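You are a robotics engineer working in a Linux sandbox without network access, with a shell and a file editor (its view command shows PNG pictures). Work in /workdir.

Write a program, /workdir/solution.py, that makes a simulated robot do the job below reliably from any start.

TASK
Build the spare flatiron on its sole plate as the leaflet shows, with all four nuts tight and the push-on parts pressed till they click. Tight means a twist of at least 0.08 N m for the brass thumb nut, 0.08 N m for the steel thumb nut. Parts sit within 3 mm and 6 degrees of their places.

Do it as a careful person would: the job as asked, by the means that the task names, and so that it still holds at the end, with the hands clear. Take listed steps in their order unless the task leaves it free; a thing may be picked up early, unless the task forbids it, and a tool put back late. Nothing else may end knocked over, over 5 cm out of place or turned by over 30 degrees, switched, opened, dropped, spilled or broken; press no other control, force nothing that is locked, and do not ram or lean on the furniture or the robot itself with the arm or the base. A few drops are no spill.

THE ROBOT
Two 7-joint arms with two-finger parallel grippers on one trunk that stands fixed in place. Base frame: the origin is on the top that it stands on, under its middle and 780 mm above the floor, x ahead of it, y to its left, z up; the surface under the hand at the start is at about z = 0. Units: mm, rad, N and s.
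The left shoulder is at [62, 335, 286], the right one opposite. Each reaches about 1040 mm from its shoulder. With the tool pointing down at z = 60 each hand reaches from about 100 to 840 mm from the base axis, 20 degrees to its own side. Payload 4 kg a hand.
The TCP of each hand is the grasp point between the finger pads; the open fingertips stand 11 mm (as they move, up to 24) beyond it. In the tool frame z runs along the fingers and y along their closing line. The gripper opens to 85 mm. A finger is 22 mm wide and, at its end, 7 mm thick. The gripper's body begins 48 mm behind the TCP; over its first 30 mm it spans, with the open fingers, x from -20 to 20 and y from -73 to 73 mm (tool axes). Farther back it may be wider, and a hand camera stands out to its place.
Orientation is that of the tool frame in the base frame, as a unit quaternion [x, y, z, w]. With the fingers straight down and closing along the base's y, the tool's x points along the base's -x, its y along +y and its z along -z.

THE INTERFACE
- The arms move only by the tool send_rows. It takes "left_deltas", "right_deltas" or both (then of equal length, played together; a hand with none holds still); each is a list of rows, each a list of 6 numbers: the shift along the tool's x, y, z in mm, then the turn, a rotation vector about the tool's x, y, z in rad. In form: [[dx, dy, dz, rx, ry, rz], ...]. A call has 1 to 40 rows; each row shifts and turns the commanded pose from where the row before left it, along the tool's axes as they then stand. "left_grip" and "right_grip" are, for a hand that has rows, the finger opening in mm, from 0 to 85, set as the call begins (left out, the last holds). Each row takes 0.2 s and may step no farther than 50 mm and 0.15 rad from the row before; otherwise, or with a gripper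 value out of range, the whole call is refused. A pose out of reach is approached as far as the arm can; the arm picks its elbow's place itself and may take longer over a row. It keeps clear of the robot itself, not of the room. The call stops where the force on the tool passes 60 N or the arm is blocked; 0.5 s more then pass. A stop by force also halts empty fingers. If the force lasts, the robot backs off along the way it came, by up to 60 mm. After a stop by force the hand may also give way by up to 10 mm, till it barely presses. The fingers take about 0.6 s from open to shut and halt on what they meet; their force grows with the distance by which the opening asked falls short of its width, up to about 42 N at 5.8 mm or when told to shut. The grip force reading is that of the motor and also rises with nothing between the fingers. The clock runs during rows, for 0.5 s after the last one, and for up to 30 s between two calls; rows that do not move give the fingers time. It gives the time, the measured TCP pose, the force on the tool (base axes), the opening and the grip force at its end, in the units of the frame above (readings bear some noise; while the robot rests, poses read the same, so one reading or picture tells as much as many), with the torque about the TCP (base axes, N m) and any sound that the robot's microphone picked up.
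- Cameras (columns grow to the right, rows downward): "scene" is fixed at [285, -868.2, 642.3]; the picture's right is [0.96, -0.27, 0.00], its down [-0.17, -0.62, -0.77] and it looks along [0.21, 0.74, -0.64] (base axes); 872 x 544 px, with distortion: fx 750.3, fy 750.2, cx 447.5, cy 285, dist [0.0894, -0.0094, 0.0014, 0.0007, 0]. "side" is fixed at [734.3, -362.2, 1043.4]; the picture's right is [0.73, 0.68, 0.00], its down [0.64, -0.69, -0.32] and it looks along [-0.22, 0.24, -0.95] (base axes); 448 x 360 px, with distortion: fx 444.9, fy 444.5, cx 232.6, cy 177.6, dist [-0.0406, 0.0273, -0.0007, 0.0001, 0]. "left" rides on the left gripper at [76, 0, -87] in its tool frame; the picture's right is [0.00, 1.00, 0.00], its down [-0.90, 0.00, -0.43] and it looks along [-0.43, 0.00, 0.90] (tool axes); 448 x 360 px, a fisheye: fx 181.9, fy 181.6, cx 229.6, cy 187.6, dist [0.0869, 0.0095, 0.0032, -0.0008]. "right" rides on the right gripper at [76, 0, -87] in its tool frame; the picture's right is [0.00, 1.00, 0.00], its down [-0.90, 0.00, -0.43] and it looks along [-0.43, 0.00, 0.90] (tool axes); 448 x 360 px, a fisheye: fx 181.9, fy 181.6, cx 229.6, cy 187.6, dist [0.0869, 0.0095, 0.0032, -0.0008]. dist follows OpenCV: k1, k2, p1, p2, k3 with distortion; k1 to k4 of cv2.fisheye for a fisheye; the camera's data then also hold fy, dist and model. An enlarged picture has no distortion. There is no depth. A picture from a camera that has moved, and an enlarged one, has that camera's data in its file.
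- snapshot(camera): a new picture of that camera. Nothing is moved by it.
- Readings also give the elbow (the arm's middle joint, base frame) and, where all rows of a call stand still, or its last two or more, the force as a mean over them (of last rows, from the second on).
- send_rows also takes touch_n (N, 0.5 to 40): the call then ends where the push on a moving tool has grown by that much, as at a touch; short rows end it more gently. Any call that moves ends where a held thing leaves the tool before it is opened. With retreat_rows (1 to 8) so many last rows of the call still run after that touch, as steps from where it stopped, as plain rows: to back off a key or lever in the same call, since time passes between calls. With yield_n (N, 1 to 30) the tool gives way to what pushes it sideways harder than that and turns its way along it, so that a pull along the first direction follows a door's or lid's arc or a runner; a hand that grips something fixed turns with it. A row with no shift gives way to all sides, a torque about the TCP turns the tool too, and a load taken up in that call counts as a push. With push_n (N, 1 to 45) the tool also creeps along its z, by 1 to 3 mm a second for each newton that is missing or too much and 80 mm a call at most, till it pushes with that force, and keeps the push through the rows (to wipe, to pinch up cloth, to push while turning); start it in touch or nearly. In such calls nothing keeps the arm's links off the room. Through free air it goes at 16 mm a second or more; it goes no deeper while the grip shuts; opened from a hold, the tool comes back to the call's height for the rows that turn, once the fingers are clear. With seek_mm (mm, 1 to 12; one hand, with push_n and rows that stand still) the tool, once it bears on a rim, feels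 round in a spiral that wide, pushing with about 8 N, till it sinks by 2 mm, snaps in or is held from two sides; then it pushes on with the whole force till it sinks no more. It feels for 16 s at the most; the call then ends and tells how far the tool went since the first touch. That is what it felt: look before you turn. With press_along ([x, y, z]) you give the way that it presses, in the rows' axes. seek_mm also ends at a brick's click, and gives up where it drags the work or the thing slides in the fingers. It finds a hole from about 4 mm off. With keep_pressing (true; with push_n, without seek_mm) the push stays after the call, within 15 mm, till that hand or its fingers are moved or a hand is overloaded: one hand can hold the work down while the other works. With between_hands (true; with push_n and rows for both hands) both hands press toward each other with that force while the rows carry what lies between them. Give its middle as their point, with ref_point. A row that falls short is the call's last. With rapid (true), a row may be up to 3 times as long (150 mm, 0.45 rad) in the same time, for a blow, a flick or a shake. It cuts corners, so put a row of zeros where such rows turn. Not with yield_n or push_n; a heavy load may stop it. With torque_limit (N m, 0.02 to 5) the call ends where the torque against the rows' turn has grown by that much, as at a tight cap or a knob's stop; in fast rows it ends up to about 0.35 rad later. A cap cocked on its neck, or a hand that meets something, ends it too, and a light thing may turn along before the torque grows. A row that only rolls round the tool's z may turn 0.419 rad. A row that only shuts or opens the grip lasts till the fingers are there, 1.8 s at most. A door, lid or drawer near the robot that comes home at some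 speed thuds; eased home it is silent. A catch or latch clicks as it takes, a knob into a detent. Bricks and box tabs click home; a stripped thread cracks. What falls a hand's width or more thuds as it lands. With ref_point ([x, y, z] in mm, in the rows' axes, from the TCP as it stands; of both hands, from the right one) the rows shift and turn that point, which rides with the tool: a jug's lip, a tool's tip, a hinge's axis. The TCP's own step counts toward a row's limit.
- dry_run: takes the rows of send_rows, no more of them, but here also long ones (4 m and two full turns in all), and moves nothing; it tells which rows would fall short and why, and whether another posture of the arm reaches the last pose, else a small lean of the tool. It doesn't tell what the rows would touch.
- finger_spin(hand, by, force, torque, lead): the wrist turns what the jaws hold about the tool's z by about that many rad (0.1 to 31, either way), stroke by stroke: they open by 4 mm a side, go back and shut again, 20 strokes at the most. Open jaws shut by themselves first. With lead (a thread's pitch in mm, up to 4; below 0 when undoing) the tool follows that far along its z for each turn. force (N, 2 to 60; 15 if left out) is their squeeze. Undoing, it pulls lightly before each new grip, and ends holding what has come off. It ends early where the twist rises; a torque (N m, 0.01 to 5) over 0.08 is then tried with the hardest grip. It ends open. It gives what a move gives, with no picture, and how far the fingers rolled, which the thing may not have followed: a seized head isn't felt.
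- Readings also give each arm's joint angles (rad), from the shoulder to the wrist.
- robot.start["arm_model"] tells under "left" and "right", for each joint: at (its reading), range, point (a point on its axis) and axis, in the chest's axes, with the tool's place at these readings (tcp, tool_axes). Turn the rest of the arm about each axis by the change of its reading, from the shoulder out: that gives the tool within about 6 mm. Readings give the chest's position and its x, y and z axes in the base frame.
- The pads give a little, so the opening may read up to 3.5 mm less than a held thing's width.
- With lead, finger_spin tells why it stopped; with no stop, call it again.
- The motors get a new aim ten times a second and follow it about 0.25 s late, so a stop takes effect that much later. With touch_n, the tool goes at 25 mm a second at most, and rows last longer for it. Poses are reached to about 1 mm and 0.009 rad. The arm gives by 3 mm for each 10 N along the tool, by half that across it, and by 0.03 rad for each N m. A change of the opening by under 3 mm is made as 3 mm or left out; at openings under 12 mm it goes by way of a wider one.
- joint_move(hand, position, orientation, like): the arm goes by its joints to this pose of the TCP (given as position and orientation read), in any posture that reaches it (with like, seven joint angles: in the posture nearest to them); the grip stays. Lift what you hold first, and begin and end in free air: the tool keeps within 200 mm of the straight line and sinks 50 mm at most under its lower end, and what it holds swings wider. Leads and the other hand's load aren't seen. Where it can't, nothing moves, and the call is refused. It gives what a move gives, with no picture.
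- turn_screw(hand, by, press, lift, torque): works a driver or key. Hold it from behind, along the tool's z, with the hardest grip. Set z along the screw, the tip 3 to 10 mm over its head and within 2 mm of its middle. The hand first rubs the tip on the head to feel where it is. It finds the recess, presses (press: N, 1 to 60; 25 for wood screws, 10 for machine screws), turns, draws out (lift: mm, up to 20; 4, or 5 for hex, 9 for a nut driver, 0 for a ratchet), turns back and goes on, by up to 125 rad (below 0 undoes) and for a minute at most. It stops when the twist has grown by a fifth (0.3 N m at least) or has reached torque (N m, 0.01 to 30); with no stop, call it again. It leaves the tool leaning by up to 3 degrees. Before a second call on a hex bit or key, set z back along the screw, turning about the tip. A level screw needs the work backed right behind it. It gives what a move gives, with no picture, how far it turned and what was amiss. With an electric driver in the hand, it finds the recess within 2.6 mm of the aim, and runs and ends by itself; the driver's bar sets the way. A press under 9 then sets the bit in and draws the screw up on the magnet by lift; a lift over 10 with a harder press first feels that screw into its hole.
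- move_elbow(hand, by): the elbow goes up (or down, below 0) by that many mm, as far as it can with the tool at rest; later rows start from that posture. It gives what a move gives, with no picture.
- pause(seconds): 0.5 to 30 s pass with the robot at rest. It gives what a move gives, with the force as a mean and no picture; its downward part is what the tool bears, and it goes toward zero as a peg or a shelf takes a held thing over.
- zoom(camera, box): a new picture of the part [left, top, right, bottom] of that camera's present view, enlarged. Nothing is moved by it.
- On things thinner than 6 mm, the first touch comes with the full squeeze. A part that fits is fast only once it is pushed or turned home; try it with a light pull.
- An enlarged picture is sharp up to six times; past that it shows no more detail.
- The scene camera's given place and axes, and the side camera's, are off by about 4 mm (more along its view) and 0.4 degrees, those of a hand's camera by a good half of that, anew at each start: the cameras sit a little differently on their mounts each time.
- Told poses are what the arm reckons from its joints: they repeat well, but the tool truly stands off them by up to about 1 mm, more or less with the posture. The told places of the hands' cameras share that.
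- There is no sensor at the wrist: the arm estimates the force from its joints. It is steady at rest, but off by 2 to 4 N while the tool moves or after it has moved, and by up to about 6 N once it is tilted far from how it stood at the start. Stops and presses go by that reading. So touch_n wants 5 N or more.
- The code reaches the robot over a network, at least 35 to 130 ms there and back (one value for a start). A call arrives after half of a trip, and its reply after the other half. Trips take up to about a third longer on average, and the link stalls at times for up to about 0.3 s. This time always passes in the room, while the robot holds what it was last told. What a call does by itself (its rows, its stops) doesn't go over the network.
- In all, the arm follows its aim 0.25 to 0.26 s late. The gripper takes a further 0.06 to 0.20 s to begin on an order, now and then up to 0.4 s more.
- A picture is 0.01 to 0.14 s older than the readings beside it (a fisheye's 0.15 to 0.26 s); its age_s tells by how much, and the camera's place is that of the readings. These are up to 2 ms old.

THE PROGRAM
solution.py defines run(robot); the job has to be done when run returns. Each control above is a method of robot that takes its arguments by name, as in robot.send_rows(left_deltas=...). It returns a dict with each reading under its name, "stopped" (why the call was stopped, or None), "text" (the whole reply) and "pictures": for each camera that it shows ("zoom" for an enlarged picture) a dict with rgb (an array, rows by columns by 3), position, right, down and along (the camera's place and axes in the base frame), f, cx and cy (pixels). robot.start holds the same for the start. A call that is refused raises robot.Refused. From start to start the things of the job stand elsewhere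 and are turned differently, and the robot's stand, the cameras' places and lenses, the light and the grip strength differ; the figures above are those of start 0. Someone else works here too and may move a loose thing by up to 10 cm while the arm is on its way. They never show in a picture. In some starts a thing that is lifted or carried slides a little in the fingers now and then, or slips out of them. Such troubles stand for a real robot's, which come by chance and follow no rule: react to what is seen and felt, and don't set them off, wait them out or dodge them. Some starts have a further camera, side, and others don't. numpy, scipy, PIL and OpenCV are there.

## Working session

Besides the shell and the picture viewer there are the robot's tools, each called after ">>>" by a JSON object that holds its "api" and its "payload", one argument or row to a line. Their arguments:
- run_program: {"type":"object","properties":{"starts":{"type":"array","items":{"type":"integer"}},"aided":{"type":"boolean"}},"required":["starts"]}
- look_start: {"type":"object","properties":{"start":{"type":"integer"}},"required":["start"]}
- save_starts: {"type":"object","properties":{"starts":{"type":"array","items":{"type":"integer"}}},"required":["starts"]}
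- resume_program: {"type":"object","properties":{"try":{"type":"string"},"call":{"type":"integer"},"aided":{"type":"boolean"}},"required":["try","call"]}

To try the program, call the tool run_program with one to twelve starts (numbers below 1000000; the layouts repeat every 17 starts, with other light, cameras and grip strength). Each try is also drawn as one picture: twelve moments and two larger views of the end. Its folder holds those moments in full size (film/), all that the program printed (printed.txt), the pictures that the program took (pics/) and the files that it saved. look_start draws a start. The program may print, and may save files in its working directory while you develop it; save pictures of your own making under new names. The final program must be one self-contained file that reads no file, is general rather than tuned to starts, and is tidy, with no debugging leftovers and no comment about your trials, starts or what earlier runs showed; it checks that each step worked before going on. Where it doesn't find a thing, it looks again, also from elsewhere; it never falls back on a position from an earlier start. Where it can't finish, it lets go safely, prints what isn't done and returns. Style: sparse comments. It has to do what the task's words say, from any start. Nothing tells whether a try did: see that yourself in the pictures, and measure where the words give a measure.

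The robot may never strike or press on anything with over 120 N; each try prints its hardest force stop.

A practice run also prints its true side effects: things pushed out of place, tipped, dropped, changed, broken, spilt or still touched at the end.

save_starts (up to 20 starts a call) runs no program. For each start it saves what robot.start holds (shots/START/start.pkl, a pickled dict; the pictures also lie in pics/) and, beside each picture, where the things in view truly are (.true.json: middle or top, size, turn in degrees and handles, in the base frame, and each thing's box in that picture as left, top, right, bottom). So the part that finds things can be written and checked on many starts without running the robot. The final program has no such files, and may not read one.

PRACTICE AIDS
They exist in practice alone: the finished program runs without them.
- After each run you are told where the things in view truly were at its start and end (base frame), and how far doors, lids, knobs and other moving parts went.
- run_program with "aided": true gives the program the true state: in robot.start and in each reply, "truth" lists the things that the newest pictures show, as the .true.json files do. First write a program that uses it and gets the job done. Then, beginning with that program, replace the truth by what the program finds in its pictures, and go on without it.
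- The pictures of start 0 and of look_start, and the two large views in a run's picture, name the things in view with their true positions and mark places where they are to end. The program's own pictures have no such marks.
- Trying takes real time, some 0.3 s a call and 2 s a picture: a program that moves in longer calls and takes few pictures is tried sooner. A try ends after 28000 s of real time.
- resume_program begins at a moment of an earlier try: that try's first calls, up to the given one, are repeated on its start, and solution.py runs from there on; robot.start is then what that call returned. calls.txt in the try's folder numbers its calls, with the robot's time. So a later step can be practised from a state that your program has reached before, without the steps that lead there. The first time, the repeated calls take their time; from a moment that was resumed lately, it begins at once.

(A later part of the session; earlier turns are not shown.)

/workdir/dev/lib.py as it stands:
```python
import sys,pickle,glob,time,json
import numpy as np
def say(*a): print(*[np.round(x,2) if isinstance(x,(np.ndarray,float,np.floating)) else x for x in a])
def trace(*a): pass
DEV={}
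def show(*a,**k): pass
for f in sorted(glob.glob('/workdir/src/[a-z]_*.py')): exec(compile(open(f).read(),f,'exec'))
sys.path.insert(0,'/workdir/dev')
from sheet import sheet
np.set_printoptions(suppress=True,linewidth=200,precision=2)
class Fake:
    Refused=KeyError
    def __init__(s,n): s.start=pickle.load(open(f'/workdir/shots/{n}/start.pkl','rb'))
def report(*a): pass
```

View /workdir/runs/030_start1/film.png

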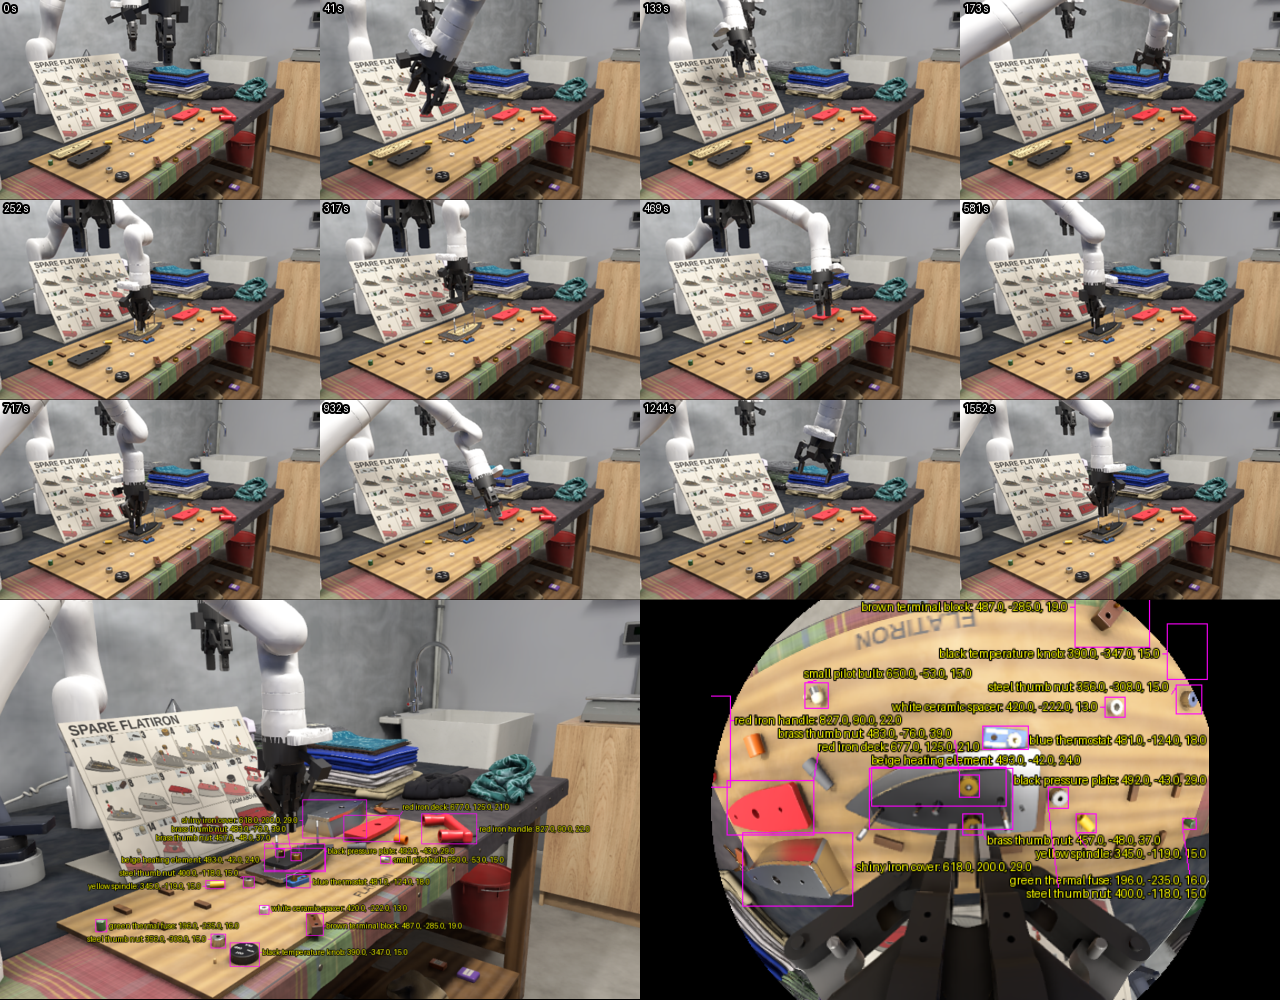

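```bash
cd /workdir; diff src_027/f_find.py src/f_find.py; cat src/f_find.py | sed -n '/^def overlap/,$p'
```

```text
218,219c218,219
< def overlap(a, b):
<     """The share of either body that lies inside the other."""
---
> def buried(a, b):
>     """The share of the first body that lies inside the second."""
222,226c222,227
<     shares = []
<     for p, q in ((a, b), (b, a)):
<         skin = thinned(p.shape.skin, 200)
<         shares.append(np.mean(q.shape.distance(carry(inv(q.pose) @ p.pose, skin[:, :3] - 1.5 * skin[:, 3:])) < 0))
<     return max(shares)
---
>     skin = thinned(a.shape.skin, 200)
>     return np.mean(b.shape.distance(carry(inv(b.pose) @ a.pose, skin[:, :3] - 1.5 * skin[:, 3:])) < 0)
> 
> 
> def overlap(a, b):
>     return max(buried(a, b), buried(b, a))
359c360
< def search(views, world, kinds, region, hints=(), focus=(), bar=LIKELY):
---
> def search(views, world, iron, kinds, region, hints=(), focus=(), bar=LIKELY):
362c363
<     With a focus, the first kind is the one expected there.
---
>     The first kind is the wanted one. It is expected at the focus, and it may sit over the iron's pins and parts.
380c381,382
<             clashes = [b for b in world.bodies + found + leads if overlap(body, b) > 0.1]
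---
>             clashes = [b for b in world.bodies + found + leads
>                        if (buried(body, b) > 0.3 if body.kind is kinds[0] and b in iron else overlap(body, b) > 0.1)]
def overlap(a, b):
    return max(buried(a, b), buried(b, a))


def judged(kind, T, views, screens):
    """The body at this pose, rated by its edges in their weakest direction, the contrast across them and its colours."""
    body, rows = Body(kind, T), [np.zeros((0, 6))]
    for view in views:
        points, normals, _, weight, worth = edge_gaps(kind.shape, T, [view], 0.8, screens)
        if len(points):
            step = np.square(view.tints(points + 1.2 * normals) - view.tints(points - 1.2 * normals)).sum(1)
            rows.append(np.c_[normals, weight, worth, step / (step + 0.15 ** 2)])
    normals, (weight, worth, contrast) = np.vstack(rows)[:, :3], np.vstack(rows)[:, 3:].T
    if len(worth) > 10:
        whole, borne = ((normals.T * w) @ normals + 0.02 * w.sum() * np.eye(3) for w in (worth, worth * weight))
        weakest = np.linalg.eigvals(np.linalg.solve(whole, borne)).real.min()
        colour, lean = colour_match(kind.shape, T, views, screens), angle(at_rest(kind, T[:3, :3])[2], T[2, :3])
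        sunk = -min(shape.distance(carry(inv(F) @ T, thinned(kind.shape.corners, 80))).min() for shape, F, _ in screens)
        body.score = 0.4 * weakest + 0.25 * colour + 0.35 * np.average(contrast, weights=worth) - 0.1 * min(lean, 0.4) - 0.03 * np.clip(sunk - 1.2, 0, 5)
        body.evidence = body.score + 0.3 * worth @ weight / worth.sum() + 0.06 * np.log(worth.sum() / len(views))
    return body


def showing(views, point, border):
    return [view for view in views if view.inside(view.project(point), border / view.grain(point))]


def upside_down(body, views):
    """Whether the socket shows at the other end than the pose has it; None if no view shows an end."""
    kind, votes = body.kind, []
    rim = Shape(0.3).mark(circle(kind.socket), 0, side=-1)
    for view in views:
        facing = unit(view.eye - body.middle) @ body.pose[:3, 2]
        T = flipped(kind, body.pose) if facing > 0 else body.pose
        if abs(facing) > 0.45 and view.shows(carry(T, rim.edges[:, :3])).mean() > 0.7:
            T = fit(kind.shape, T, [view], (1.5, 1, 0.7, 0.5), [1, 1, 1, 0.01, 0.01, 0.01])
            votes.append(facing * (support(rim, T, [view]) - 0.35))
            say('  end', kind.name, facing, support(rim, T, [view]))  #dev
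    return sum(votes) > 0 if votes else None


def refined(body, views, screens, floors, reach):
    """The pose that fits the pictures: resting level on one of the floors, unless they show the part leaning."""
    kind, lean = body.kind, min(0.2, 4 / body.kind.radius)
    reaches = [r for r in (6, 4.5, 3, 2, 1.5, 1, 0.7) if r <= reach]
    free = fit(kind.shape, body.pose, views, reaches, [3, 3, 2, lean, lean, 0.2], screens=screens)
    best = support(kind.shape, free, views, screens) - 0.06, free
    for T in (free, body.pose):
        R, middle = at_rest(kind, T[:3, :3]), carry(T, kind.middle)
        T = min((resting(kind, R, np.r_[middle[:2], z]) for z in floors), key=lambda L: abs(carry(L, kind.middle) - middle)[2])
        T = fit(kind.shape, T, views, reaches[-5:] + [0.5], [3, 3, 0.5, 1e-4, 1e-4, 0.2], screens=screens)
        best = max(best, (support(kind.shape, T, views, screens), T), key=lambda b: b[0])
    T = best[1]
    if kind.turns:
        return T
    R = swing(body.pose[:3, 2], T[:3, 2]) @ body.pose[:3, :3]
    return pose(R, carry(T, kind.middle) - R @ kind.middle)


def refit(body, views, screens, pivot, spin):
    """How well an upright part fits the pictures, and its pose; if it is not where it was, it is sought round there."""
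    lean, fits = 1e-4 + body.kind.droop / 2, []
    for k, offset in enumerate(ring([(0, 0), (0, 0), *circle(3.5, 8), *circle(7, 12)], 0)):
        reaches = (8, 6, 4, 3) * (k == 1) + (2.5, 2, 1.5, 1, 0.7, 0.5, 0.4)
        for droop in {0, body.kind.droop}:
            T = moved(body.pose @ pose(turn(Y, droop)), offset)
            T = fit(body.shape, T, views, reaches, [1.5, 1.5, 0.7, lean, lean, spin], screens=screens, pivot=pivot)
            fits.append((support(body.shape, T, views, screens) - 0.1 * (k > 0), T))
        if k and max(score for score, _ in fits) > 0.55:
            break
    return max(fits, key=lambda f: f[0])


def swayed(body, views, screens, foot):
    """How well a part that may lean about this point of its axis fits the pictures, and its pose."""
    leans = [np.eye(3)] + [turn(turn(Z, a) @ X, 0.12) for a in HEADINGS[::4]]
    fits = [fit(body.shape, body.pose @ pose(R, foot - R @ foot), views, (3, 2.5, 2, 1.5, 1, 0.7, 0.5, 0.5),
                [1.5, 1.5, 1.5, 0.06, 0.06, 1e-4], screens=screens, pivot=foot) for R in leans]
    return max(((support(body.shape, T, views, screens), T) for T in fits), key=lambda f: f[0])


def turned_over(kind, place, views, heights):
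    """The few poses, of all in which such a part can rest near the place, whose edges best meet the pictures'."""
    step, span = 0.9 + kind.radius / 25, 4 + 0.45 * kind.radius
    shifts = np.array([(x, y, z - heights[0]) for x in np.arange(-span, span, step) for y in np.arange(-span, span, step)
                       for z in heights if np.hypot(x, y) < span])
    slides, found = [(view.project(place + shifts) - view.project(place))[:, None] for view in views], []
    for stencil in [s for s in stencils(kind) if len(heights) > 1 or not s.leaning]:
        n = 1 if stencil.round else int(8 + 1.3 * kind.radius)
        for yaw in np.arange(n) * 2 * np.pi / n:
            T, score = resting(kind, turn(Z, yaw) @ stencil.R, np.r_[place[:2], heights[0]]), np.zeros(len(shifts))
            for view, slide in zip(views, slides):
                e = kind.shape.edges[kind.shape.contour(carry(inv(T), view.eye), 70)]
                points = carry(T, e[:, :3])
                score += view.agreement(points, e[:, 3:6] @ T[:3, :3].T, view.project(points) + slide, 0.45 * step).mean(1)
            found.append((score.max(), moved(T, shifts[score.argmax()])))
    return [T for _, T in sorted(found, key=lambda f: -f[0])[:6 + len(heights)]]


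def slid(body, views):
    """Of the poses to which the body could have slid, the one whose edges best meet the pictures'."""
    shifts, found = np.mgrid[-99:100:3, -99:100:3, 0:1].reshape(3, -1).T, []
    for yaw in np.linspace(-0.5, 0.5, 31):
        T, score = moved(body.pose, w=yaw * Z), np.zeros(len(shifts))
        for view in views:
            points, tangents, _ = visible_edges(body.shape, T, view, most=70)
            if len(points):
                uv = view.project(points + shifts[:, None])
                score += np.mean(view.agreement(points, tangents, uv, 1.4) * view.inside(uv), 1)
        found.append((score.max(), moved(T, shifts[score.argmax()])))
    return max(found, key=lambda f: f[0])[1]


def candidates(kind, poses, focus, views, screens, heights, most):
    """The best fits of such a part at the focus and at the likeliest places among these poses."""
    lean, found, places = min(0.2, 4 / kind.radius), [], []

    def tried(T):
        near, reaches = showing(views, carry(T, kind.middle), -kind.radius / 2), (6,) * kind.large + (3, 3, 2, 1.5, 1, 1)
        return judged(kind, fit(kind.shape, T, near, reaches, [3, 3, 2, lean, lean, 0.2], screens=screens), near, screens)

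    rough = sorted(map(tried, poses), key=lambda b: -b.score)
    for place in focus + [b.middle for b in rough if b.score > 0.4]:
        if len(places) < most + len(focus) and all(np.linalg.norm(place - p) > 0.6 * kind.radius for p in places):
            places.append(place)
            rivals = [b for b in rough if np.linalg.norm(b.middle - place) < 0.6 * kind.radius]
            if kind.large:
                poses = [b.pose @ pose(turn(Z, np.pi)) for b in rivals[:1]]
            else:
                poses = turned_over(kind, place, showing(views, place, 0)[:3], heights(place, kind.radius))
            found.append(max(rivals + [tried(T) for T in poses], key=lambda b: b.evidence))
    return found


def search(views, world, iron, kinds, region, hints=(), focus=(), bar=LIKELY):
    """Finds parts of these kinds in a region of the board's frame; gives them and the runners-up.

    The first kind is the wanted one. It is expected at the focus, and it may sit over the iron's pins and parts.
    """
    board, found, leads, local = world.board, [], [], len(views) <= 2
    for large, cell, height in ((True, 3, 90), (False, 1.5, 45)):
        others, options = [board] + world.bodies + found, []
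        wanted = [kind for kind in kinds if kind.large == large and not (large and focus)]
        if not wanted:
            continue
        height += local * max(carry(inv(board.pose) @ b.pose, b.shape.corners)[:, 2].max() for b in others)
        screens = [(b.shape, b.pose, -1) for b in others]
        sweep = Sweep(views, screens, board.pose, (*region[0], -BOARD_THICKNESS), (*region[1], height), cell)
        floor, allowed = sweep.floors(others), local or large or sweep.floors(others[1:]) == 0
        most = 1 if focus else 2 if large else 4 if local else 7
        for kind in wanted:
            poses = sweep.find(kind, floor, allowed) + [b.pose for b in hints if b.kind is kind]
            options += candidates(kind, poses, list(focus), views, screens, partial(sweep.heights, floor), most)
        search.options = getattr(search, 'options', []) + options  #dev
        for body in sorted(options, key=lambda b: (b.score < bar, -b.evidence - 0.05 * len(focus) * (b.kind is kinds[0]))):
            clashes = [b for b in world.bodies + found + leads
                       if (buried(body, b) > 0.3 if body.kind is kinds[0] and b in iron else overlap(body, b) > 0.1)]
            if body.score < POSSIBLE or any(b in others or b.kind is body.kind for b in clashes):
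                continue
            if body.score < bar or any(b in clashes or large and b.kind is body.kind for b in found):
                leads.append(body)
            else:
                body.pose = refined(body, showing(views, body.middle, -body.kind.radius / 2), screens, world.floors, 2)
                found.append(body)
    return found, leads


def find_board(views):
    """The board's rough pose: the oblong of wood that has the sole plate in its place."""
    cell, half, corner = 4, 108, np.array([-400, -1000, BOARD_THICKNESS])
    grid = corner + cell * np.stack(np.mgrid[:450, :500, :1], -1)[:, :, 0]
    votes, count = np.zeros(grid.shape[:2], np.float32), 0
    for view in views:
        uv = view.project(grid)
        seen = view.inside(uv) & ((grid - view.eye) @ view.camera[:3, 2] > 0)
        votes += seen * (2 * woody(view.pick(view.rgb, uv)) - 1)
        count += seen
    votes /= np.maximum(count, 1)
    best = -np.inf, None
    for yaw in rad(np.arange(0, 360, 1.5)):
        R, pattern = turn(Z, yaw), np.zeros((2 * half + 1,) * 2, np.float32)
        for line, weight in ((oblong(*BOARD_HALF + 20, 1), -1), (oblong(*BOARD_HALF, 1), 1), (SOLE_LINE + SOLE_PLACE[:2, 3], -3)):
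            cv2.fillConvexPoly(pattern, (line @ R[1::-1, :2].T / cell + half).round().astype(np.int32), weight)
        _, score, _, (j, i) = cv2.minMaxLoc(cv2.matchTemplate(votes, pattern, cv2.TM_CCORR))
        best = max(best, (score / np.prod(2 * BOARD_HALF / cell), pose(R, grid[i + half, j + half])), key=lambda b: b[0])
    say('board', best[0], best[1][:3, 3], np.degrees(heading(best[1][:3, 0])))  #dev
    return best[1] if best[0] > 0.15 else None
```

```bash
cd /workdir; export OMP_NUM_THREADS=1 OPENBLAS_NUM_THREADS=1; ls -la runs/030_start*/views.pkl; python3 dev/v.py runs/030_start1 4 0.75 "[13,15,16,26]" 2>&1 | tail -5
```

```text
-rw-r--r-- 1 agent agent 37848715 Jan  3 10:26 runs/030_start1/views.pkl
-rw-r--r-- 1 agent agent 34187485 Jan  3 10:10 runs/030_start2/views.pkl
    R=records(sys.argv[1]); ims=[]
  File "/workdir/dev/v.py", line 5, in records
    with open(sorted(glob.glob(f'/workdir/runs/{run}/views.pkl')or glob.glob(f'/workdir/runs/{run}*/views.pkl'))[0],'rb') as f:
              ~~~~~~~~~~~~~~~~~~~~~~~~~~~~~~~~~~~~~~~~~~~~~~~~~~~~~~~~~~~~~~~~~~~~~~~~~~~~~~~~~~~~~~~~~~~~~~~~~~^^^
IndexError: list index out of range
```

```bash
cd /workdir; export OMP_NUM_THREADS=1 OPENBLAS_NUM_THREADS=1; cat dev/v.py; python3 dev/v.py 030_start1 4 0.75 "[13,15,16,26]" 2>&1 | tail -5; ls runs/*/views.pkl | wc -l
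```

```text
"""v.py RUN cols scale "records" [n]: draws logged views with the fitted outlines -> pics/s.png (n: no outlines)"""
exec(open('/workdir/dev/lib.py').read())
def records(run):
    out=[]
    with open(sorted(glob.glob(f'/workdir/runs/{run}/views.pkl')or glob.glob(f'/workdir/runs/{run}*/views.pkl'))[0],'rb') as f:
        while True:
            try: out.append(pickle.load(f))
            except EOFError: return out
def thaw(r):
    def scr(L,w=85): return [(finger_screen(round(w)) if n=='fingers' else globals()[n].shape,T,m) for n,T,m in L]
    vs=[]
    for d in r['views']:
        v=View(dict(d,rgb=cv2.imdecode(d['png'],1)),d['camera'],scr(d['screens'],d['width'])); v.tool,v.width,v.side=d['tool'],d['width'],d['side']; v.gains=d.get('gains'); v.subject=d.get('subject') if d.get('subject') is not None else v.eye-v.camera[:3,2]*v.eye[2]/v.camera[2,2]; vs.append(v)
    return vs,[(globals()[n],T) for n,T in r['bodies']],scr([s for s in r['screens'] if s[0]!='fingers'])
def draw(v,bodies,screens=(),label='',most=260,colour=(0,255,0)):
    im=v.rgb[...,::-1].copy()
    for k,T in bodies:
        for u in v.project(visible_edges(k.shape,T,v,[s for s in screens if s[0] is not k.shape or not np.allclose(s[1],T,atol=3)],most)[0]): cv2.circle(im,tuple(np.round(u*16).astype(int)),12,colour,-1,cv2.LINE_AA,4)
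    cv2.putText(im,label,(3,16),0,0.55,(255,255,0),1); return im
if __name__=='__main__' and sys.argv[0].endswith('/v.py'):
    R=records(sys.argv[1]); ims=[]
    sel=sys.argv[4]
    for i in (eval(sel) if sel[0] in '[r' and sel[1] not in 'ie' else [i for i,r in enumerate(R) if sel in r['tag']]):
        vs,b,s=thaw(R[i]); ims+=[draw(v,b if len(sys.argv)<6 else [],s,f"{i} {R[i]['tag']}") for v in vs]
    sheet(ims,'/workdir/pics/s.png',int(sys.argv[2]),float(sys.argv[3])); print(len(ims))
8
27
```

View /workdir/pics/s.png

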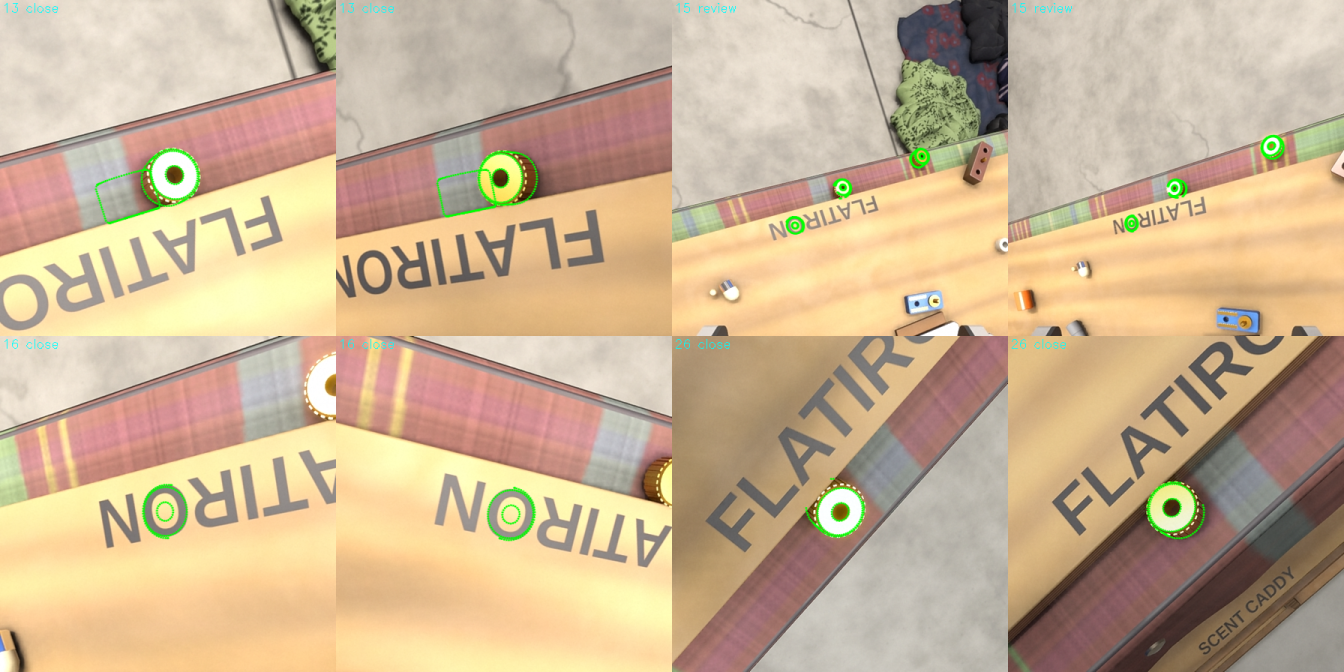

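```bash
cd /workdir; grep -v "truly\|nut truth\|views #" runs/030_start3/log.txt | awk '/===== right brass/,/SLIP right/' | cut -c1-250; echo; grep -v "truly\|nut truth\|views #" runs/030_start4/log.txt | awk '/===== left brass/,/SLIP left/' | cut -c1-250
```

```text
[371 650s] ===== right brass nut real 0 cpu 148
[383 669s] close 2  | leads cpu 179
[395 730s] close 2  spacer:83/t180 | leads brass:58 bulb:65 steel:58 cpu 193
[404 766s] close 2  steel_nut:78/t0 | leads bulb:58 brass:56 cpu 205
[404 766s]   end steel nut 0.95 0.0
[404 766s]   end steel nut 0.89 0.01
[413 796s] close 2  steel_nut:79/t0 | leads brass:57 bulb:59 cap:50 cpu 221
[413 796s]   end steel nut 0.89 0.01
[413 796s]   end steel nut 0.95 0.01
[544 1014s] survey [501.5  -49.16   8.11] 45.0 0.73 0.53 [0.9  0.85 0.81]
[544 1014s] review 30  deck:72/t0 cover:66/t0 handle:64/t91 knob:72/t180 terminal_block:72/t0 thermostat:70/t0 spacer:75/t180 lamp_cap:71/t90 steel_nut:68/t0 cord_sleeve:66/t95 steel_nut:67/t0 spindle:67/t90 fuse:64/t0 bulb:57/t90 | leads brass:62 br
[558 1079s] close 2  spacer:84/t0 | leads brass:60 bulb:65 steel:57 block:51 cpu 354
[567 1115s] close 2  steel_nut:80/t0 | leads brass:57 bulb:57 cpu 368
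[567 1115s]   end steel nut 0.95 0.01
[567 1115s]   end steel nut 0.9 0.02
[576 1149s] close 2  steel_nut:79/t0 | leads brass:57 bulb:58 cap:50 cpu 386
[576 1149s]   end steel nut 0.9 0.01
[576 1149s]   end steel nut 0.94 0.0
[588 1183s] review 2  brass_nut:73/t90 | leads cpu 392
[600 1208s] close 2  brass_nut:77/t90 | leads sleeve:56 cpu 419
[600 1208s]   end brass nut -0.58 0.71
[600 1208s]   end brass nut 0.55 0.07
[609 1256s] measure brass nut [-0.38  0.36  1.37] [ 0.   -0.   -0.56] [np.float64(0.78)] 90.0
[609 1256s] plan False right w 16 tool [ 0.14  0.15 -0.98] tips -0.93 merit 5.28 lean 29.16 goal [ 0.    0.66  0.75  0.    0.75 -0.66]
[614 1262s] grip 14.7 48.5 [1.2 0.7 0.7] [-0.66 -0.08  0.3 ]
[618 1270s]   held [-0.22  0.04 -0.39] [-0.    1.68 -0.  ] 0.84 14.7
[618 1270s]   held [ 0.56  0.06 -1.49] [0.   1.88 0.  ] 0.87 14.7
[620 1273s] put down [0.73 0.55 0.53] [-1.2  1.7  1.4]
[632 1290s] close 2  brass_nut:81/t0 | leads cpu 423
[632 1290s]   end brass nut 0.95 0.02
[632 1290s]   end brass nut 0.89 0.0
[638 1296s] measure brass nut [-0.18  0.18  1.06] [0. 0. 0.] [np.float64(0.87)] 0.0
[638 1296s] plan True right w 16 tool [-0.  0. -1.] tips 1.0 merit 5.16 lean 0.0 goal [-0.71  0.71  0.    0.    0.   -1.  ]
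[643 1302s] grip 16.1 49.0 [-0.2 -1.2  0.4] [-0.1   0.55 -0.24]
[643 1302s] sight [array([-0., 38., -0.]), array([-38., -38.,  -0.])] [1. 1.] 33.12 18
[646 1308s] SLIP right brass nut sight [38.35 -1.   22.52]

[368 534s] ===== left brass nut real 0 cpu 146
[374 541s] close 2  brass_nut:85/t0 | leads steel:51 spacer:51 bulb:47 cpu 165
[374 541s]   end brass nut 0.91 0.02
[374 541s]   end brass nut 0.89 0.01
[380 565s] measure brass nut [ 0.13 -0.18  0.39] [-0. -0.  0.] [np.float64(0.82)] 0.0
[380 565s] plan True right w 16 tool [-0. -0. -1.] tips 1.0 merit 5.16 lean 0.0 goal [-0.7   0.72 -0.    0.   -0.   -1.  ]
[385 570s] grip 14.8 44.2 [ 1.1  0.6 -1. ] [ 0.24 -0.06 -0.06]
[385 570s] sight [array([ -0., -38.,  -0.]), array([-38.,  38.,  -0.])] [1. 1.] 33.9 18
[390 579s] TROUBLE left brass nut the hand fell short
[395 586s]   held [-0.26 -0.01 -0.23] [-0.   -0.27 -0.  ] 0.85 14.8
[395 586s]   held [ 0.11 -0.01 -0.72] [-0.01 -0.16  0.  ] 0.86 14.8
[397 589s] put down [ 0.34 -0.01  0.37] [ 0.1 -0.5  0.4]
[408 601s] realign pressure plate [0.86, 0.76] 0.58 0.0
[417 613s] review 2  brass_nut:82/t0 brass_nut:77/t0 | leads cpu 174
[426 627s] close 2  brass_nut:84/t0 | leads steel:54 spacer:49 cpu 181
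[426 627s]   end brass nut 0.9 0.01
[426 627s]   end brass nut 0.89 0.01
[432 639s] measure brass nut [0.34 0.22 0.79] [0. 0. 0.] [np.float64(0.86)] 0.0
[432 639s] plan True right w 16 tool [-0.  0. -1.] tips 1.0 merit 5.16 lean 0.0 goal [-0.7   0.72 -0.    0.   -0.   -1.  ]
[437 644s] grip 16.0 44.2 [ 0.4 -0.4  0.5] [-0.19  0.21  0.33]
[437 644s] sight [array([  0., -38.,  -0.]), array([-38.,  38.,  -0.])] [1. 1.] 34.0 18
[443 654s] TROUBLE left brass nut the hand fell short
[448 662s]   held [ 0.12 -0.02  0.02] [ 0.   -0.06  0.  ] 0.89 16.0
[448 662s]   held [ 0.14 -0.02 -0.  ] [ 0.   -0.07  0.  ] 0.89 16.0
[450 665s] put down [0.1  0.04 0.75] [-0.1  0.2  0.3]
[462 678s] realign pressure plate [0.88, 0.78] 0.94 0.01
[471 690s] review 2  brass_nut:83/t0 brass_nut:79/t0 | leads cpu 190
[480 706s] close 2  brass_nut:83/t0 | leads steel:56 spacer:49 cpu 199
[480 706s]   end brass nut 0.95 0.02
[480 706s]   end brass nut 0.84 0.02
[486 718s] measure brass nut [0.   0.05 0.35] [ 0.  0. -0.] [np.float64(0.86)] 0.0
[486 718s] plan True right w 16 tool [-0.  0. -1.] tips 1.0 merit 5.16 lean 0.0 goal [-0.7   0.72 -0.    0.   -0.   -1.  ]
[491 723s] grip 14.8 43.9 [0.1 0.2 0.7] [0.02 0.06 0.08]
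[491 723s] sight [array([  0., -38.,  -0.]), array([-38.,  38.,  -0.])] [1. 1.] 33.93 18
[496 732s] TROUBLE left brass nut the hand fell short
[501 739s]   held [-1.02 -0.   -0.69] [ 0.   -0.63 -0.  ] 0.8 14.8
[501 739s]   held [ 0.13 -0.02 -2.19] [ 0.   -0.25 -0.  ] 0.87 14.8
[503 742s] put down [0.19 0.56 0.35] [0.1 0.3 0.3]
[517 758s] realign pressure plate [0.77, 0.67] 1.13 0.0
[526 771s] review 2  brass_nut:84/t0 brass_nut:80/t0 | leads brass:48 cpu 208
[535 785s] close 2  brass_nut:81/t0 | leads steel:56 spacer:60 bulb:52 cpu 238
[535 785s]   end brass nut 0.95 0.02
[535 785s]   end brass nut 0.89 0.01
[541 820s] measure brass nut [-0.16  0.05 -0.18] [ 0. -0.  0.] [np.float64(0.86)] 0.0
[541 820s] plan True right w 16 tool [ 0.  0. -1.] tips 1.0 merit 5.16 lean 0.0 goal [-0.7   0.72 -0.    0.   -0.   -1.  ]
[546 825s] grip 14.8 44.0 [ 0.7  0.7 -0.5] [-0.46  0.11 -0.18]
[546 825s] sight [array([  0., -38.,  -0.]), array([-38.,  38.,  -0.])] [1. 1.] 33.93 18
[553 836s] SLIP left brass nut between [  7.41 -23.21  22.96]
```

```bash
cd /workdir; grep -n "LIKELY\b.*=\|POSSIBLE.*=\|GONE.*=" src/*.py | head; awk '$1>=386 && $1<=393' runs/030_start4/trace.txt | cut -c1-420; cat dev/scores.py | head -30
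```

```text
src/f_find.py:9:GONE, POSSIBLE, LIKELY = 0.4, 0.47, 0.56
386 570.3 real 63 cpu 167 dry_run {'right_deltas': '14 rows'} -> None None None None None None {'every row is in reach': ''}
387 575.4 real 71 cpu 167 send_rows {'right_deltas': '22 rows'} -> None [415.0, -59.2, 74.9] [-0.2, 0.1, -0.7] 14.8 [0.351, 0.681, -0.45, 1.815, 0.424, 0.742, 1.311] [309.0, -244.9, 614.0] {}
388 575.4 real 72 cpu 167 zoom {'camera': 'right', 'box': [260, 185, 298, 223]} -> None None None None None None {}
389 575.4 real 72 cpu 167 dry_run {'right_deltas': '8 rows'} -> None None None None None None {'every row is in reach': ''}
390 578.6 real 79 cpu 167 send_rows {'right_deltas': '12 rows'} -> None [448.3, -48.8, 92.7] [-5.7, -6.0, 33.0] 14.8 [0.34, 0.712, -0.466, 1.672, 0.412, 0.867, 1.36] [318.8, -245.0, 606.1] {}
391 580.1 real 87 cpu 167 send_rows {'right_deltas': '5 rows'} -> None [448.4, -48.7, 92.7] [-5.4, -5.7, 32.9] 14.8 [0.34, 0.712, -0.466, 1.672, 0.412, 0.866, 1.36] [318.8, -245.0, 606.1] {}
392 583.1 real 95 cpu 167 send_rows {'right_deltas': '6 rows', 'touch_n': 20} -> None [447.9, -50.0, 135.7] [0.1, 0.7, -1.7] 14.8 [0.302, 0.641, -0.508, 1.642, 0.37, 0.953, 1.398] [300.0, -262.0, 625.0] {}
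393 583.1 real 96 cpu 167 dry_run {'right_deltas': '10 rows'} -> None None None None None None {'every row is in reach': ''}
import re,glob,sys,collections
import numpy as np
D=collections.defaultdict(list)
for f in sorted(glob.glob(f'/workdir/runs/{sys.argv[1]}_start*/log.txt')):
    step=None; run=f.split('/')[-2]
    for l in open(f):
        m=re.search(r'===== (.*) real',l)
        if m: step=m.group(1).replace('left ','').replace('right ','').replace('front ','').replace('rear ','')
        m=re.search(r'\] pins \[.*\] \[.*\] (\S+) \d',l)
        if m: D['pins',step].append((float(m.group(1)),run))
        m=re.search(r'\] inspect \[.*\] \[.*\] (\S+)',l)
        if m: D['inspect',step].append((float(m.group(1)),run))
        m=re.search(r'\] measure .*float64\(([\d.]+)\)',l)
        if m: D['measure',step].append((max(map(float,re.findall(r'float64\(([\d.]+)\)',l))),run))
        m=re.search(r'\]   held \[.*\] \[.*\] (\S+) ',l)
        if m: D['held',step].append((float(m.group(1)),run))
for k in sorted(D,key=lambda k:k[0]):
    v=sorted(D[k]); print(k[0],k[1],len(v),'med',np.median([a for a,b in v]).round(2),'low',[(a,b[1:3]+'s'+b[9:]) for a,b in v[:4]])
```

```bash
cd /workdir; sed -n '/def sight_pins/,/def aim_at_pins/p' src/h_job.py; sed -n '/^def tip/,/^class Rig/p' src/d_arm.py; grep -n "^SOLE\b\|^SOLE " -A12 src/b_parts.py | head -40
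```

```text
    def sight_pins(self, pins, hover, screens):
        """Two poses near the hover from which the pins show past the fingers and the held part."""
        grasp = self.held
        arm, body, width = grasp.arm, grasp.body, grasp.hold.width
        out = 28 + 0.65 * (body.kind.size[1] if body.kind.large else width)
        offsets = [(x, y, z) for x in (0, -out) for y in (0, out, -out) for z in (0, -20, -45)]
        places = self.vantage(arm, hover, offsets, width)
        if not len(places):
            raise Trouble('there is no room to look at its pins')
        marks = (pins[:, None] + np.vstack([ring(circle(6, 6), z) for z in (5, 0, -3)])).reshape(-1, 3)
        seen = []
        for T in places:
            lens = View(arm.lens, T @ arm.mount, [(finger_screen(round(width)), T, 1.5), (body.shape, T @ inv(grasp.inner), 1.5)])
            seen.append(np.mean(lens.shows(marks, screens) & (unit(marks - lens.eye) @ lens.camera[:3, 2] > 0.55)))
        rays = (places @ arm.mount)[:, :3, 3] - pins.mean(0)
        merit = 4 * np.array(seen) - np.linalg.norm(rays, axis=1) / 150 - np.linalg.norm((places - hover)[:, :3, 3], axis=1) / 150
        pairs = merit + merit[:, None] + 4 * np.minimum(np.arccos(np.clip(unit(rays) @ unit(rays).T, -1, 1)), 0.55)
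        pair = list(np.unravel_index(pairs.argmax(), pairs.shape))
        say('sight', [(inv(hover) @ T)[:3, 3].round() for T in places[pair]], np.array(seen)[pair], np.degrees(angle(*rays[pair])), len(places))  #dev
        return sorted(places[pair], key=lambda T: apart(T, arm.aim)[0])

    def aim_at_pins(self, step, spin):
def tip(width):
    """How far the fingertips stand beyond the TCP at this opening."""
    return 11 + np.sqrt(57.27 ** 2 - (width / 2 - 5.78) ** 2) - np.sqrt(57.27 ** 2 - 36.72 ** 2)


@lru_cache(None)
def pads(width):
    """The pads' edges, as the hand's camera sees them."""
    a, r, half = np.linspace(0, np.pi / 2, 5), 4.7, 10.92
    corner = np.c_[half - r + r * np.cos(a), r * np.sin(a) - r]
    outline = np.vstack([[[-half, -PAD_LENGTH], [half, -PAD_LENGTH]], corner, corner[::-1] * [-1, 1]])
    at, inner = pose(turn(X, np.pi / 2), (0, 0, tip(width))), width / 2 + 0.15
    shape = Shape(0.7).prism(outline, -inner - 6.55, -inner, at=at).prism(outline, inner, inner + 6.55, at=at)
    y, z = np.abs(shape.edges[:, 1]), shape.edges[:, 2] - tip(width)
    shape.edges = shape.edges[(z > -30) & ((y < inner + 6.4) | (z > -7))]
    return shape


@lru_cache(None)
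def finger_screen(width):
    shape, end = Shape(50), tip(width)
    for side in (1, -1):
        shape.prism(oblong(11, 3.3, 0.1, 1) + [0, side * (width / 2 + 3.3)], end - 38, end)
        shape.prism(oblong(7.5, 4, 0.1, 1) + [0, side * (width / 2 + 10)], end - 38, end - 6)
        shape.prism(oblong(17, 16, 0.1, 1) + [0, side * (width / 2 + 16)], -80, end - 37)
    return shape.prism(oblong(20, 35, 0.1, 1), -85, -47)


@lru_cache(None)
def gripper_balls(width, shut):
    """Balls (x, y, z, r) that fill the hand at an opening, with the fingers as long as they get at `shut`."""
    h, end = width / 2, tip(width)
    rim = [(x, 0) for x in np.linspace(-PAD_HALF, PAD_HALF, 7)] + [(x, z) for x in (PAD_HALF, -PAD_HALF) for z in (5, 11, 19, 28, 37)]
    balls = [(x, h + y, tip(shut) - z, 0) for x, z in rim for y in (0, PAD_THICK)]
    balls += [(x, h + 3.3, tip(shut) - z, 3.3) for x in np.linspace(-7.7, 7.7, 5) for z in (3.3, 9, 16, 24, 33)]
    balls += [(x, h + 11, end - z, 2.7) for x in (-5, 0, 5) for z in (8.5, 16, 24, 32)]
    heel, pivot = np.array([h + 25.7, end - 51]), np.array([30.6, -83.1])
    knuckle = pivot + 0.556 * turn(Z, rad(-56))[:2, :2] @ (heel - pivot)
    toe, root = np.array([h + 7.8, end - 44.7]), np.array([12.7, -76.6])
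    for side in (1, -1):
        balls += [(side * 7, *(heel + t * (knuckle - heel)), 7.5 + 3 * t) for t in (0, 0.33, 0.66, 1)]
        balls += [(side * 7, *(knuckle - [2, 13]), 10.5)]
        balls += [(side * x, *(toe + t * (root - toe)), 6.5) for t, x in ((0, 8.5), (0.2, 9), (0.4, 13), (0.7, 13))]
        balls += [(side * 4, *(toe + heel) / 2, 7)]
    balls += [(0, 18, -60, 12), (0, 22, -85, 20), (62, 25, -150, 28)]
    balls += [(x, -y, z, r) for x, y, z, r in balls]
    balls += [(0, 0, -60, 12), (-44, 0, -94, 19), (-44, 0, -108, 19), (81, 0, -98, 22), (0, 0, -130, 42)]
    return np.array(balls + [(0, 0, z, 46) for z in range(-170, -320, -35)])


def fit_mount(shots, offset):
    """The camera's pose on the hand, near this offset from its usual one, that suits views of the pads; and how well."""
    gone = np.r_[offset, 0, 0, 0]
    for reach in (4, 3, 2.5, 2, 1.5, 1, 0.7, 0.5, 0.4, 0.3):
        mount = moved(MOUNT, gone[:3], gone[3:])
        found = []
        for view, shape in shots:
            view.camera = mount
            found.append(edge_gaps(shape, np.eye(4), [view], reach, ()))
        points, normals, gaps, weight, worth = map(np.concatenate, zip(*found))
        J = -np.c_[normals, np.cross(points - mount[:3, 3], normals)]
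        prior, d = 1 / np.r_[[5.0] * 3, [0.004 if reach < 1.2 else 1e-4] * 3] ** 2, np.zeros(6)
        for _ in range(4):
            w = weight * worth / (1 + ((gaps - J @ d) / (reach / 3)) ** 2)
            d = np.linalg.solve(J.T @ (J * w[:, None]) + np.diag(prior), J.T @ (w * gaps) - prior * gone)
        gone += d
    return weight.sum() / max(len(weight), 100), moved(MOUNT, gone[:3], gone[3:])


def zyz(R, bend):
    """Angles about z, y and z that make up R; bend picks the sign of the middle one."""
    return (np.arctan2(bend * R[..., 1, 2], bend * R[..., 0, 2]), bend * np.arccos(np.clip(R[..., 2, 2], -1, 1)),
            np.arctan2(bend * R[..., 2, 1], -bend * R[..., 2, 0]))


class Rig:
145:SOLE = Kind('sole plate', make_sole(), [], turns=1)
146-BOARD = Kind('board', Shape(4).prism(oblong(*BOARD_HALF, 0.1, 1), -BOARD_THICKNESS, 0, 'wood'), [], turns=2)
147-JIG = Kind('fittings', make_fittings(), [], turns=1)
148-ELEMENT = Kind('heating element', with_holes(Shape(1.2).prism(PLATE_LINE, 0, 4, 'beige'), 4, PLATE_HOLES),
149-               [Hold(Y, 56, (-33, 0, 0), (-13, 0, 4))], turns=1)
150-PLATE = Kind('pressure plate', with_holes(Shape(1.2).prism(PLATE_LINE, 0, 7, 'black'), 7, PLATE_HOLES),
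151-             [Hold(Y, 56, (-33, 0, 0), (-13, 0, 7))], turns=1)
152-BRASS = Kind('brass nut', make_nut(8, 10, 'brass'), round_holds(8, 0.5, 9.5, 10), 'screw', socket=3.85)
153-STEEL = Kind('steel nut', make_nut(8.5, 12, 'metal'), round_holds(8.5, 0.5, 11.5, 12), 'screw', socket=3.85)
154-SPACER = Kind('spacer', drum(7.1, 8, 'white', 3.55, 3.55), round_holds(7, 0.5, 7.5, 8))
155-THERMOSTAT = Kind('thermostat', make_thermostat(),
156-                  [Hold(Y, 18, (-3, 0, 0), (17, 0, 8)), Hold(X, 38, (8, -7, 0), (8, 7, 8))], turns=1, droop=0.1)
157-SPINDLE = Kind('spindle', with_pin(drum(6, 23, 'yellow'), 0, 0, 2.8, 23, 30, 'metal'),
```

```bash
cd /workdir; sed -n '1,135p' src/e_plan.py
```

```text
PITCHES = rad(np.array([0, 12, -12, 23, -23, 33, -33, 39, -39, 45, -45, 51, -51, 56, -56]))
HEADINGS = rad(np.arange(0, 360, 15))
SLACK, GAP = 10, 1.0


def lifted(T, height):
    return moved(T, (0, 0, height))


def backed(T, distance):
    return T @ shift(0, 0, -distance)


def between(A, B, long_way, step):
    """Poses from A to B, two to a row, with the hand's lean and heading changing evenly."""
    leans = [swing(-Z, T[:3, 2]) for T in (A, B)]
    a, b = (heading(S.T @ T[:3, 0]) for S, T in zip(leans, (A, B)))
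    d = wrap(b - a)
    d -= long_way * np.copysign(2 * np.pi, d)
    u, v = map(rotvec, leans)
    n = int(max(np.linalg.norm((B - A)[:3, 3]) / step, (abs(d) + np.linalg.norm(v - u)) / 0.135)) + 1
    return np.array([pose(turn(u + t * (v - u)) @ downward(a + t * d), (A + t * (B - A))[:3, 3])
                     for t in np.linspace(0, 1, 2 * n + 1)])


def arch(heights):
    """The lowest concave line over these heights."""
    out, k = np.array(heights, float), np.arange(len(heights))
    for i in k:
        for j in k[i + 2:]:
            out[i:j] = np.maximum(out[i:j], np.interp(k[i:j], [i, j], [heights[i], heights[j]]))
    return out


def leaning(kind, R, way):
    """Which way is up, in the part's axes, as a hand that points this way lets it go to end turned to R.

    A small part that is stood up, or a nut that is laid down, may still lean toward a slanted hand: it drops level by itself.
    """
    most = np.arctan2(kind.size[:2].min(), kind.size[2]) / 2
    most = most * (not kind.large) if R[2, 2] > 0.9 else (np.pi / 4 - most) * (kind.fit == 'screw' and R[2, 2] > -0.5)
    return turn(unit(np.cross(way, R[2])), np.clip(angle(-way, R[2]) - 0.5, 0, most)) @ R[2]


class Grasp:
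    def __init__(self, body, hold, T, merit):
        self.body, self.hold, self.merit = body, hold, merit
        self.inner = inv(body.pose) @ T
        self.opening = min(hold.width + SLACK, 85)
        self.arm = self.goal = None

    @property
    def spin(self):
        """The turn about a round part's axis that makes like grasps on it the same."""
        if self.body.kind.turns:
            return np.eye(4)
        way = self.inner[:3, 2]
        return pose(turn(Z, -heading(way if np.hypot(*way[:2]) > 0.02 else self.inner[:3, 1])))

    @property
    def pose(self):
        return self.body.pose @ self.inner

    @property
    def tips(self):
        """The corners of the fingertips, in the part's frame."""
        width = self.hold.width
        return carry(self.inner, [(x, y * width / 2, tip(width)) for x in (PAD_HALF, -PAD_HALF) for y in (1, -1)])


class World:
    """The board, all that is known to stand on or round it, and the ways between."""

    def __init__(self, arms, T):
        self.arms, self.board, self.bodies, self.shunned = arms, Body(BOARD, T), [], []
        hx, hy = BOARD_HALF + [5, 10]
        behind = Shape(500).loft([ring(oblong(260, 150, 1, 1) + [0, hy + 175], -9),
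                                  ring(oblong(260, 90, 1, 1) + [0, hy + 235], 310)])
        behind.prism(oblong(150, hy + 200, 1, 1) + [hx + 220, 200], -9, 110)
        behind.prism(oblong(200, 150, 1, 1) + [hx - 50, hy + 220], -9, 110)
        self.behind = Body(Kind('surroundings', behind, []), T)
        post = Kind('arm base', Shape(500).lathe([(58, 0), (58, 340)], n=12), [])
        self.posts = [Body(post, shift(*arm.shoulder[:2], 0)) for arm in arms]

    @property
    def floors(self):
        """The heights of the table, the board and the rests on it."""
        return self.board.pose[2, 3] + np.array([-BOARD_THICKNESS, 0, SOLE_THICKNESS])

    def floor(self, points, margin=1.2):
        local = carry(inv(self.board.pose), points)
        top = self.board.pose[2, 3]
        return np.where((np.abs(local[..., :2]) < BOARD_HALF + margin).all(-1), top, top - BOARD_THICKNESS)

    def clearance(self, poses, balls, skip=(), cap=8.0, bodies=None):
        """For each pose, how far the balls that ride with it stay from everything."""
        points = carry_all(poses, balls[:, :3]) if balls.ndim == 2 else balls[..., :3]
        radii = np.broadcast_to(balls[..., 3], points.shape[:2])
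        gaps = np.full(radii.shape, float(cap))
        for body in [self.board, self.behind, *self.posts, *self.bodies] if bodies is None else bodies:
            if body in skip:
                continue
            if body is self.board:
                gaps = np.minimum(gaps, points[..., 2] - radii - body.pose[2, 3] + BOARD_THICKNESS)
            corners = carry(body.pose, body.shape.corners)
            near = points[..., 2] - radii < corners[:, 2].max() + cap
            for k in (0, 1):
                near &= (points[..., k] + radii > corners[:, k].min() - cap) & (points[..., k] - radii < corners[:, k].max() + cap)
            if near.any():
                gaps[near] = np.minimum(gaps[near], body.shape.distance(carry(inv(body.pose), points[near])) - radii[near])
        return gaps.min(1)

    def postures(self, arm, poses):
        """The best joint angles for each pose, and their merit (below 0: none will do)."""
        q, room, elbow, wrist = arm.solve(poses)
        merit = np.minimum(room, 0.55) + 0.45 - 0.22 * np.abs(np.tile(SWIVELS, 2)) - 0.12 * (q[..., 5] < 0)
        merit -= np.maximum(0, 0.3 - np.abs(q[..., 5]))
        good = room > 0.09
        links = [wrist[good] + t * (elbow - wrist)[good] for t in (0.2, 0.45, 0.7, 1)] + [(elbow[good] + arm.shoulder) / 2]
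        balls = np.concatenate([np.stack(links, 1), np.full((good.sum(), 5, 1), 65.0)], -1)
        good[good] = (self.clearance(None, balls, bodies=[self.behind]) > 0) & (balls[..., 2].min(1) > 170)
        merit = np.where(good, np.maximum(merit, 0.01), -1)
        i, k = np.arange(len(poses)), merit.argmax(1)
        return q[i, k], merit[i, k], elbow[i, k]

    def shunning(self, arm, poses, reach):
        """For each pose, the penalty for being like ones that were tried before."""
        penalty = np.zeros(len(poses))
        for other, T, weight in self.shunned:
            alike = (np.linalg.norm((poses - T)[:, :3, 3], axis=1) < reach) & (np.sum(poses[:, :3, :3] * T[:3, :3], (1, 2)) > 2.75)
            penalty += weight * alike * (other is arm)
        return penalty
```

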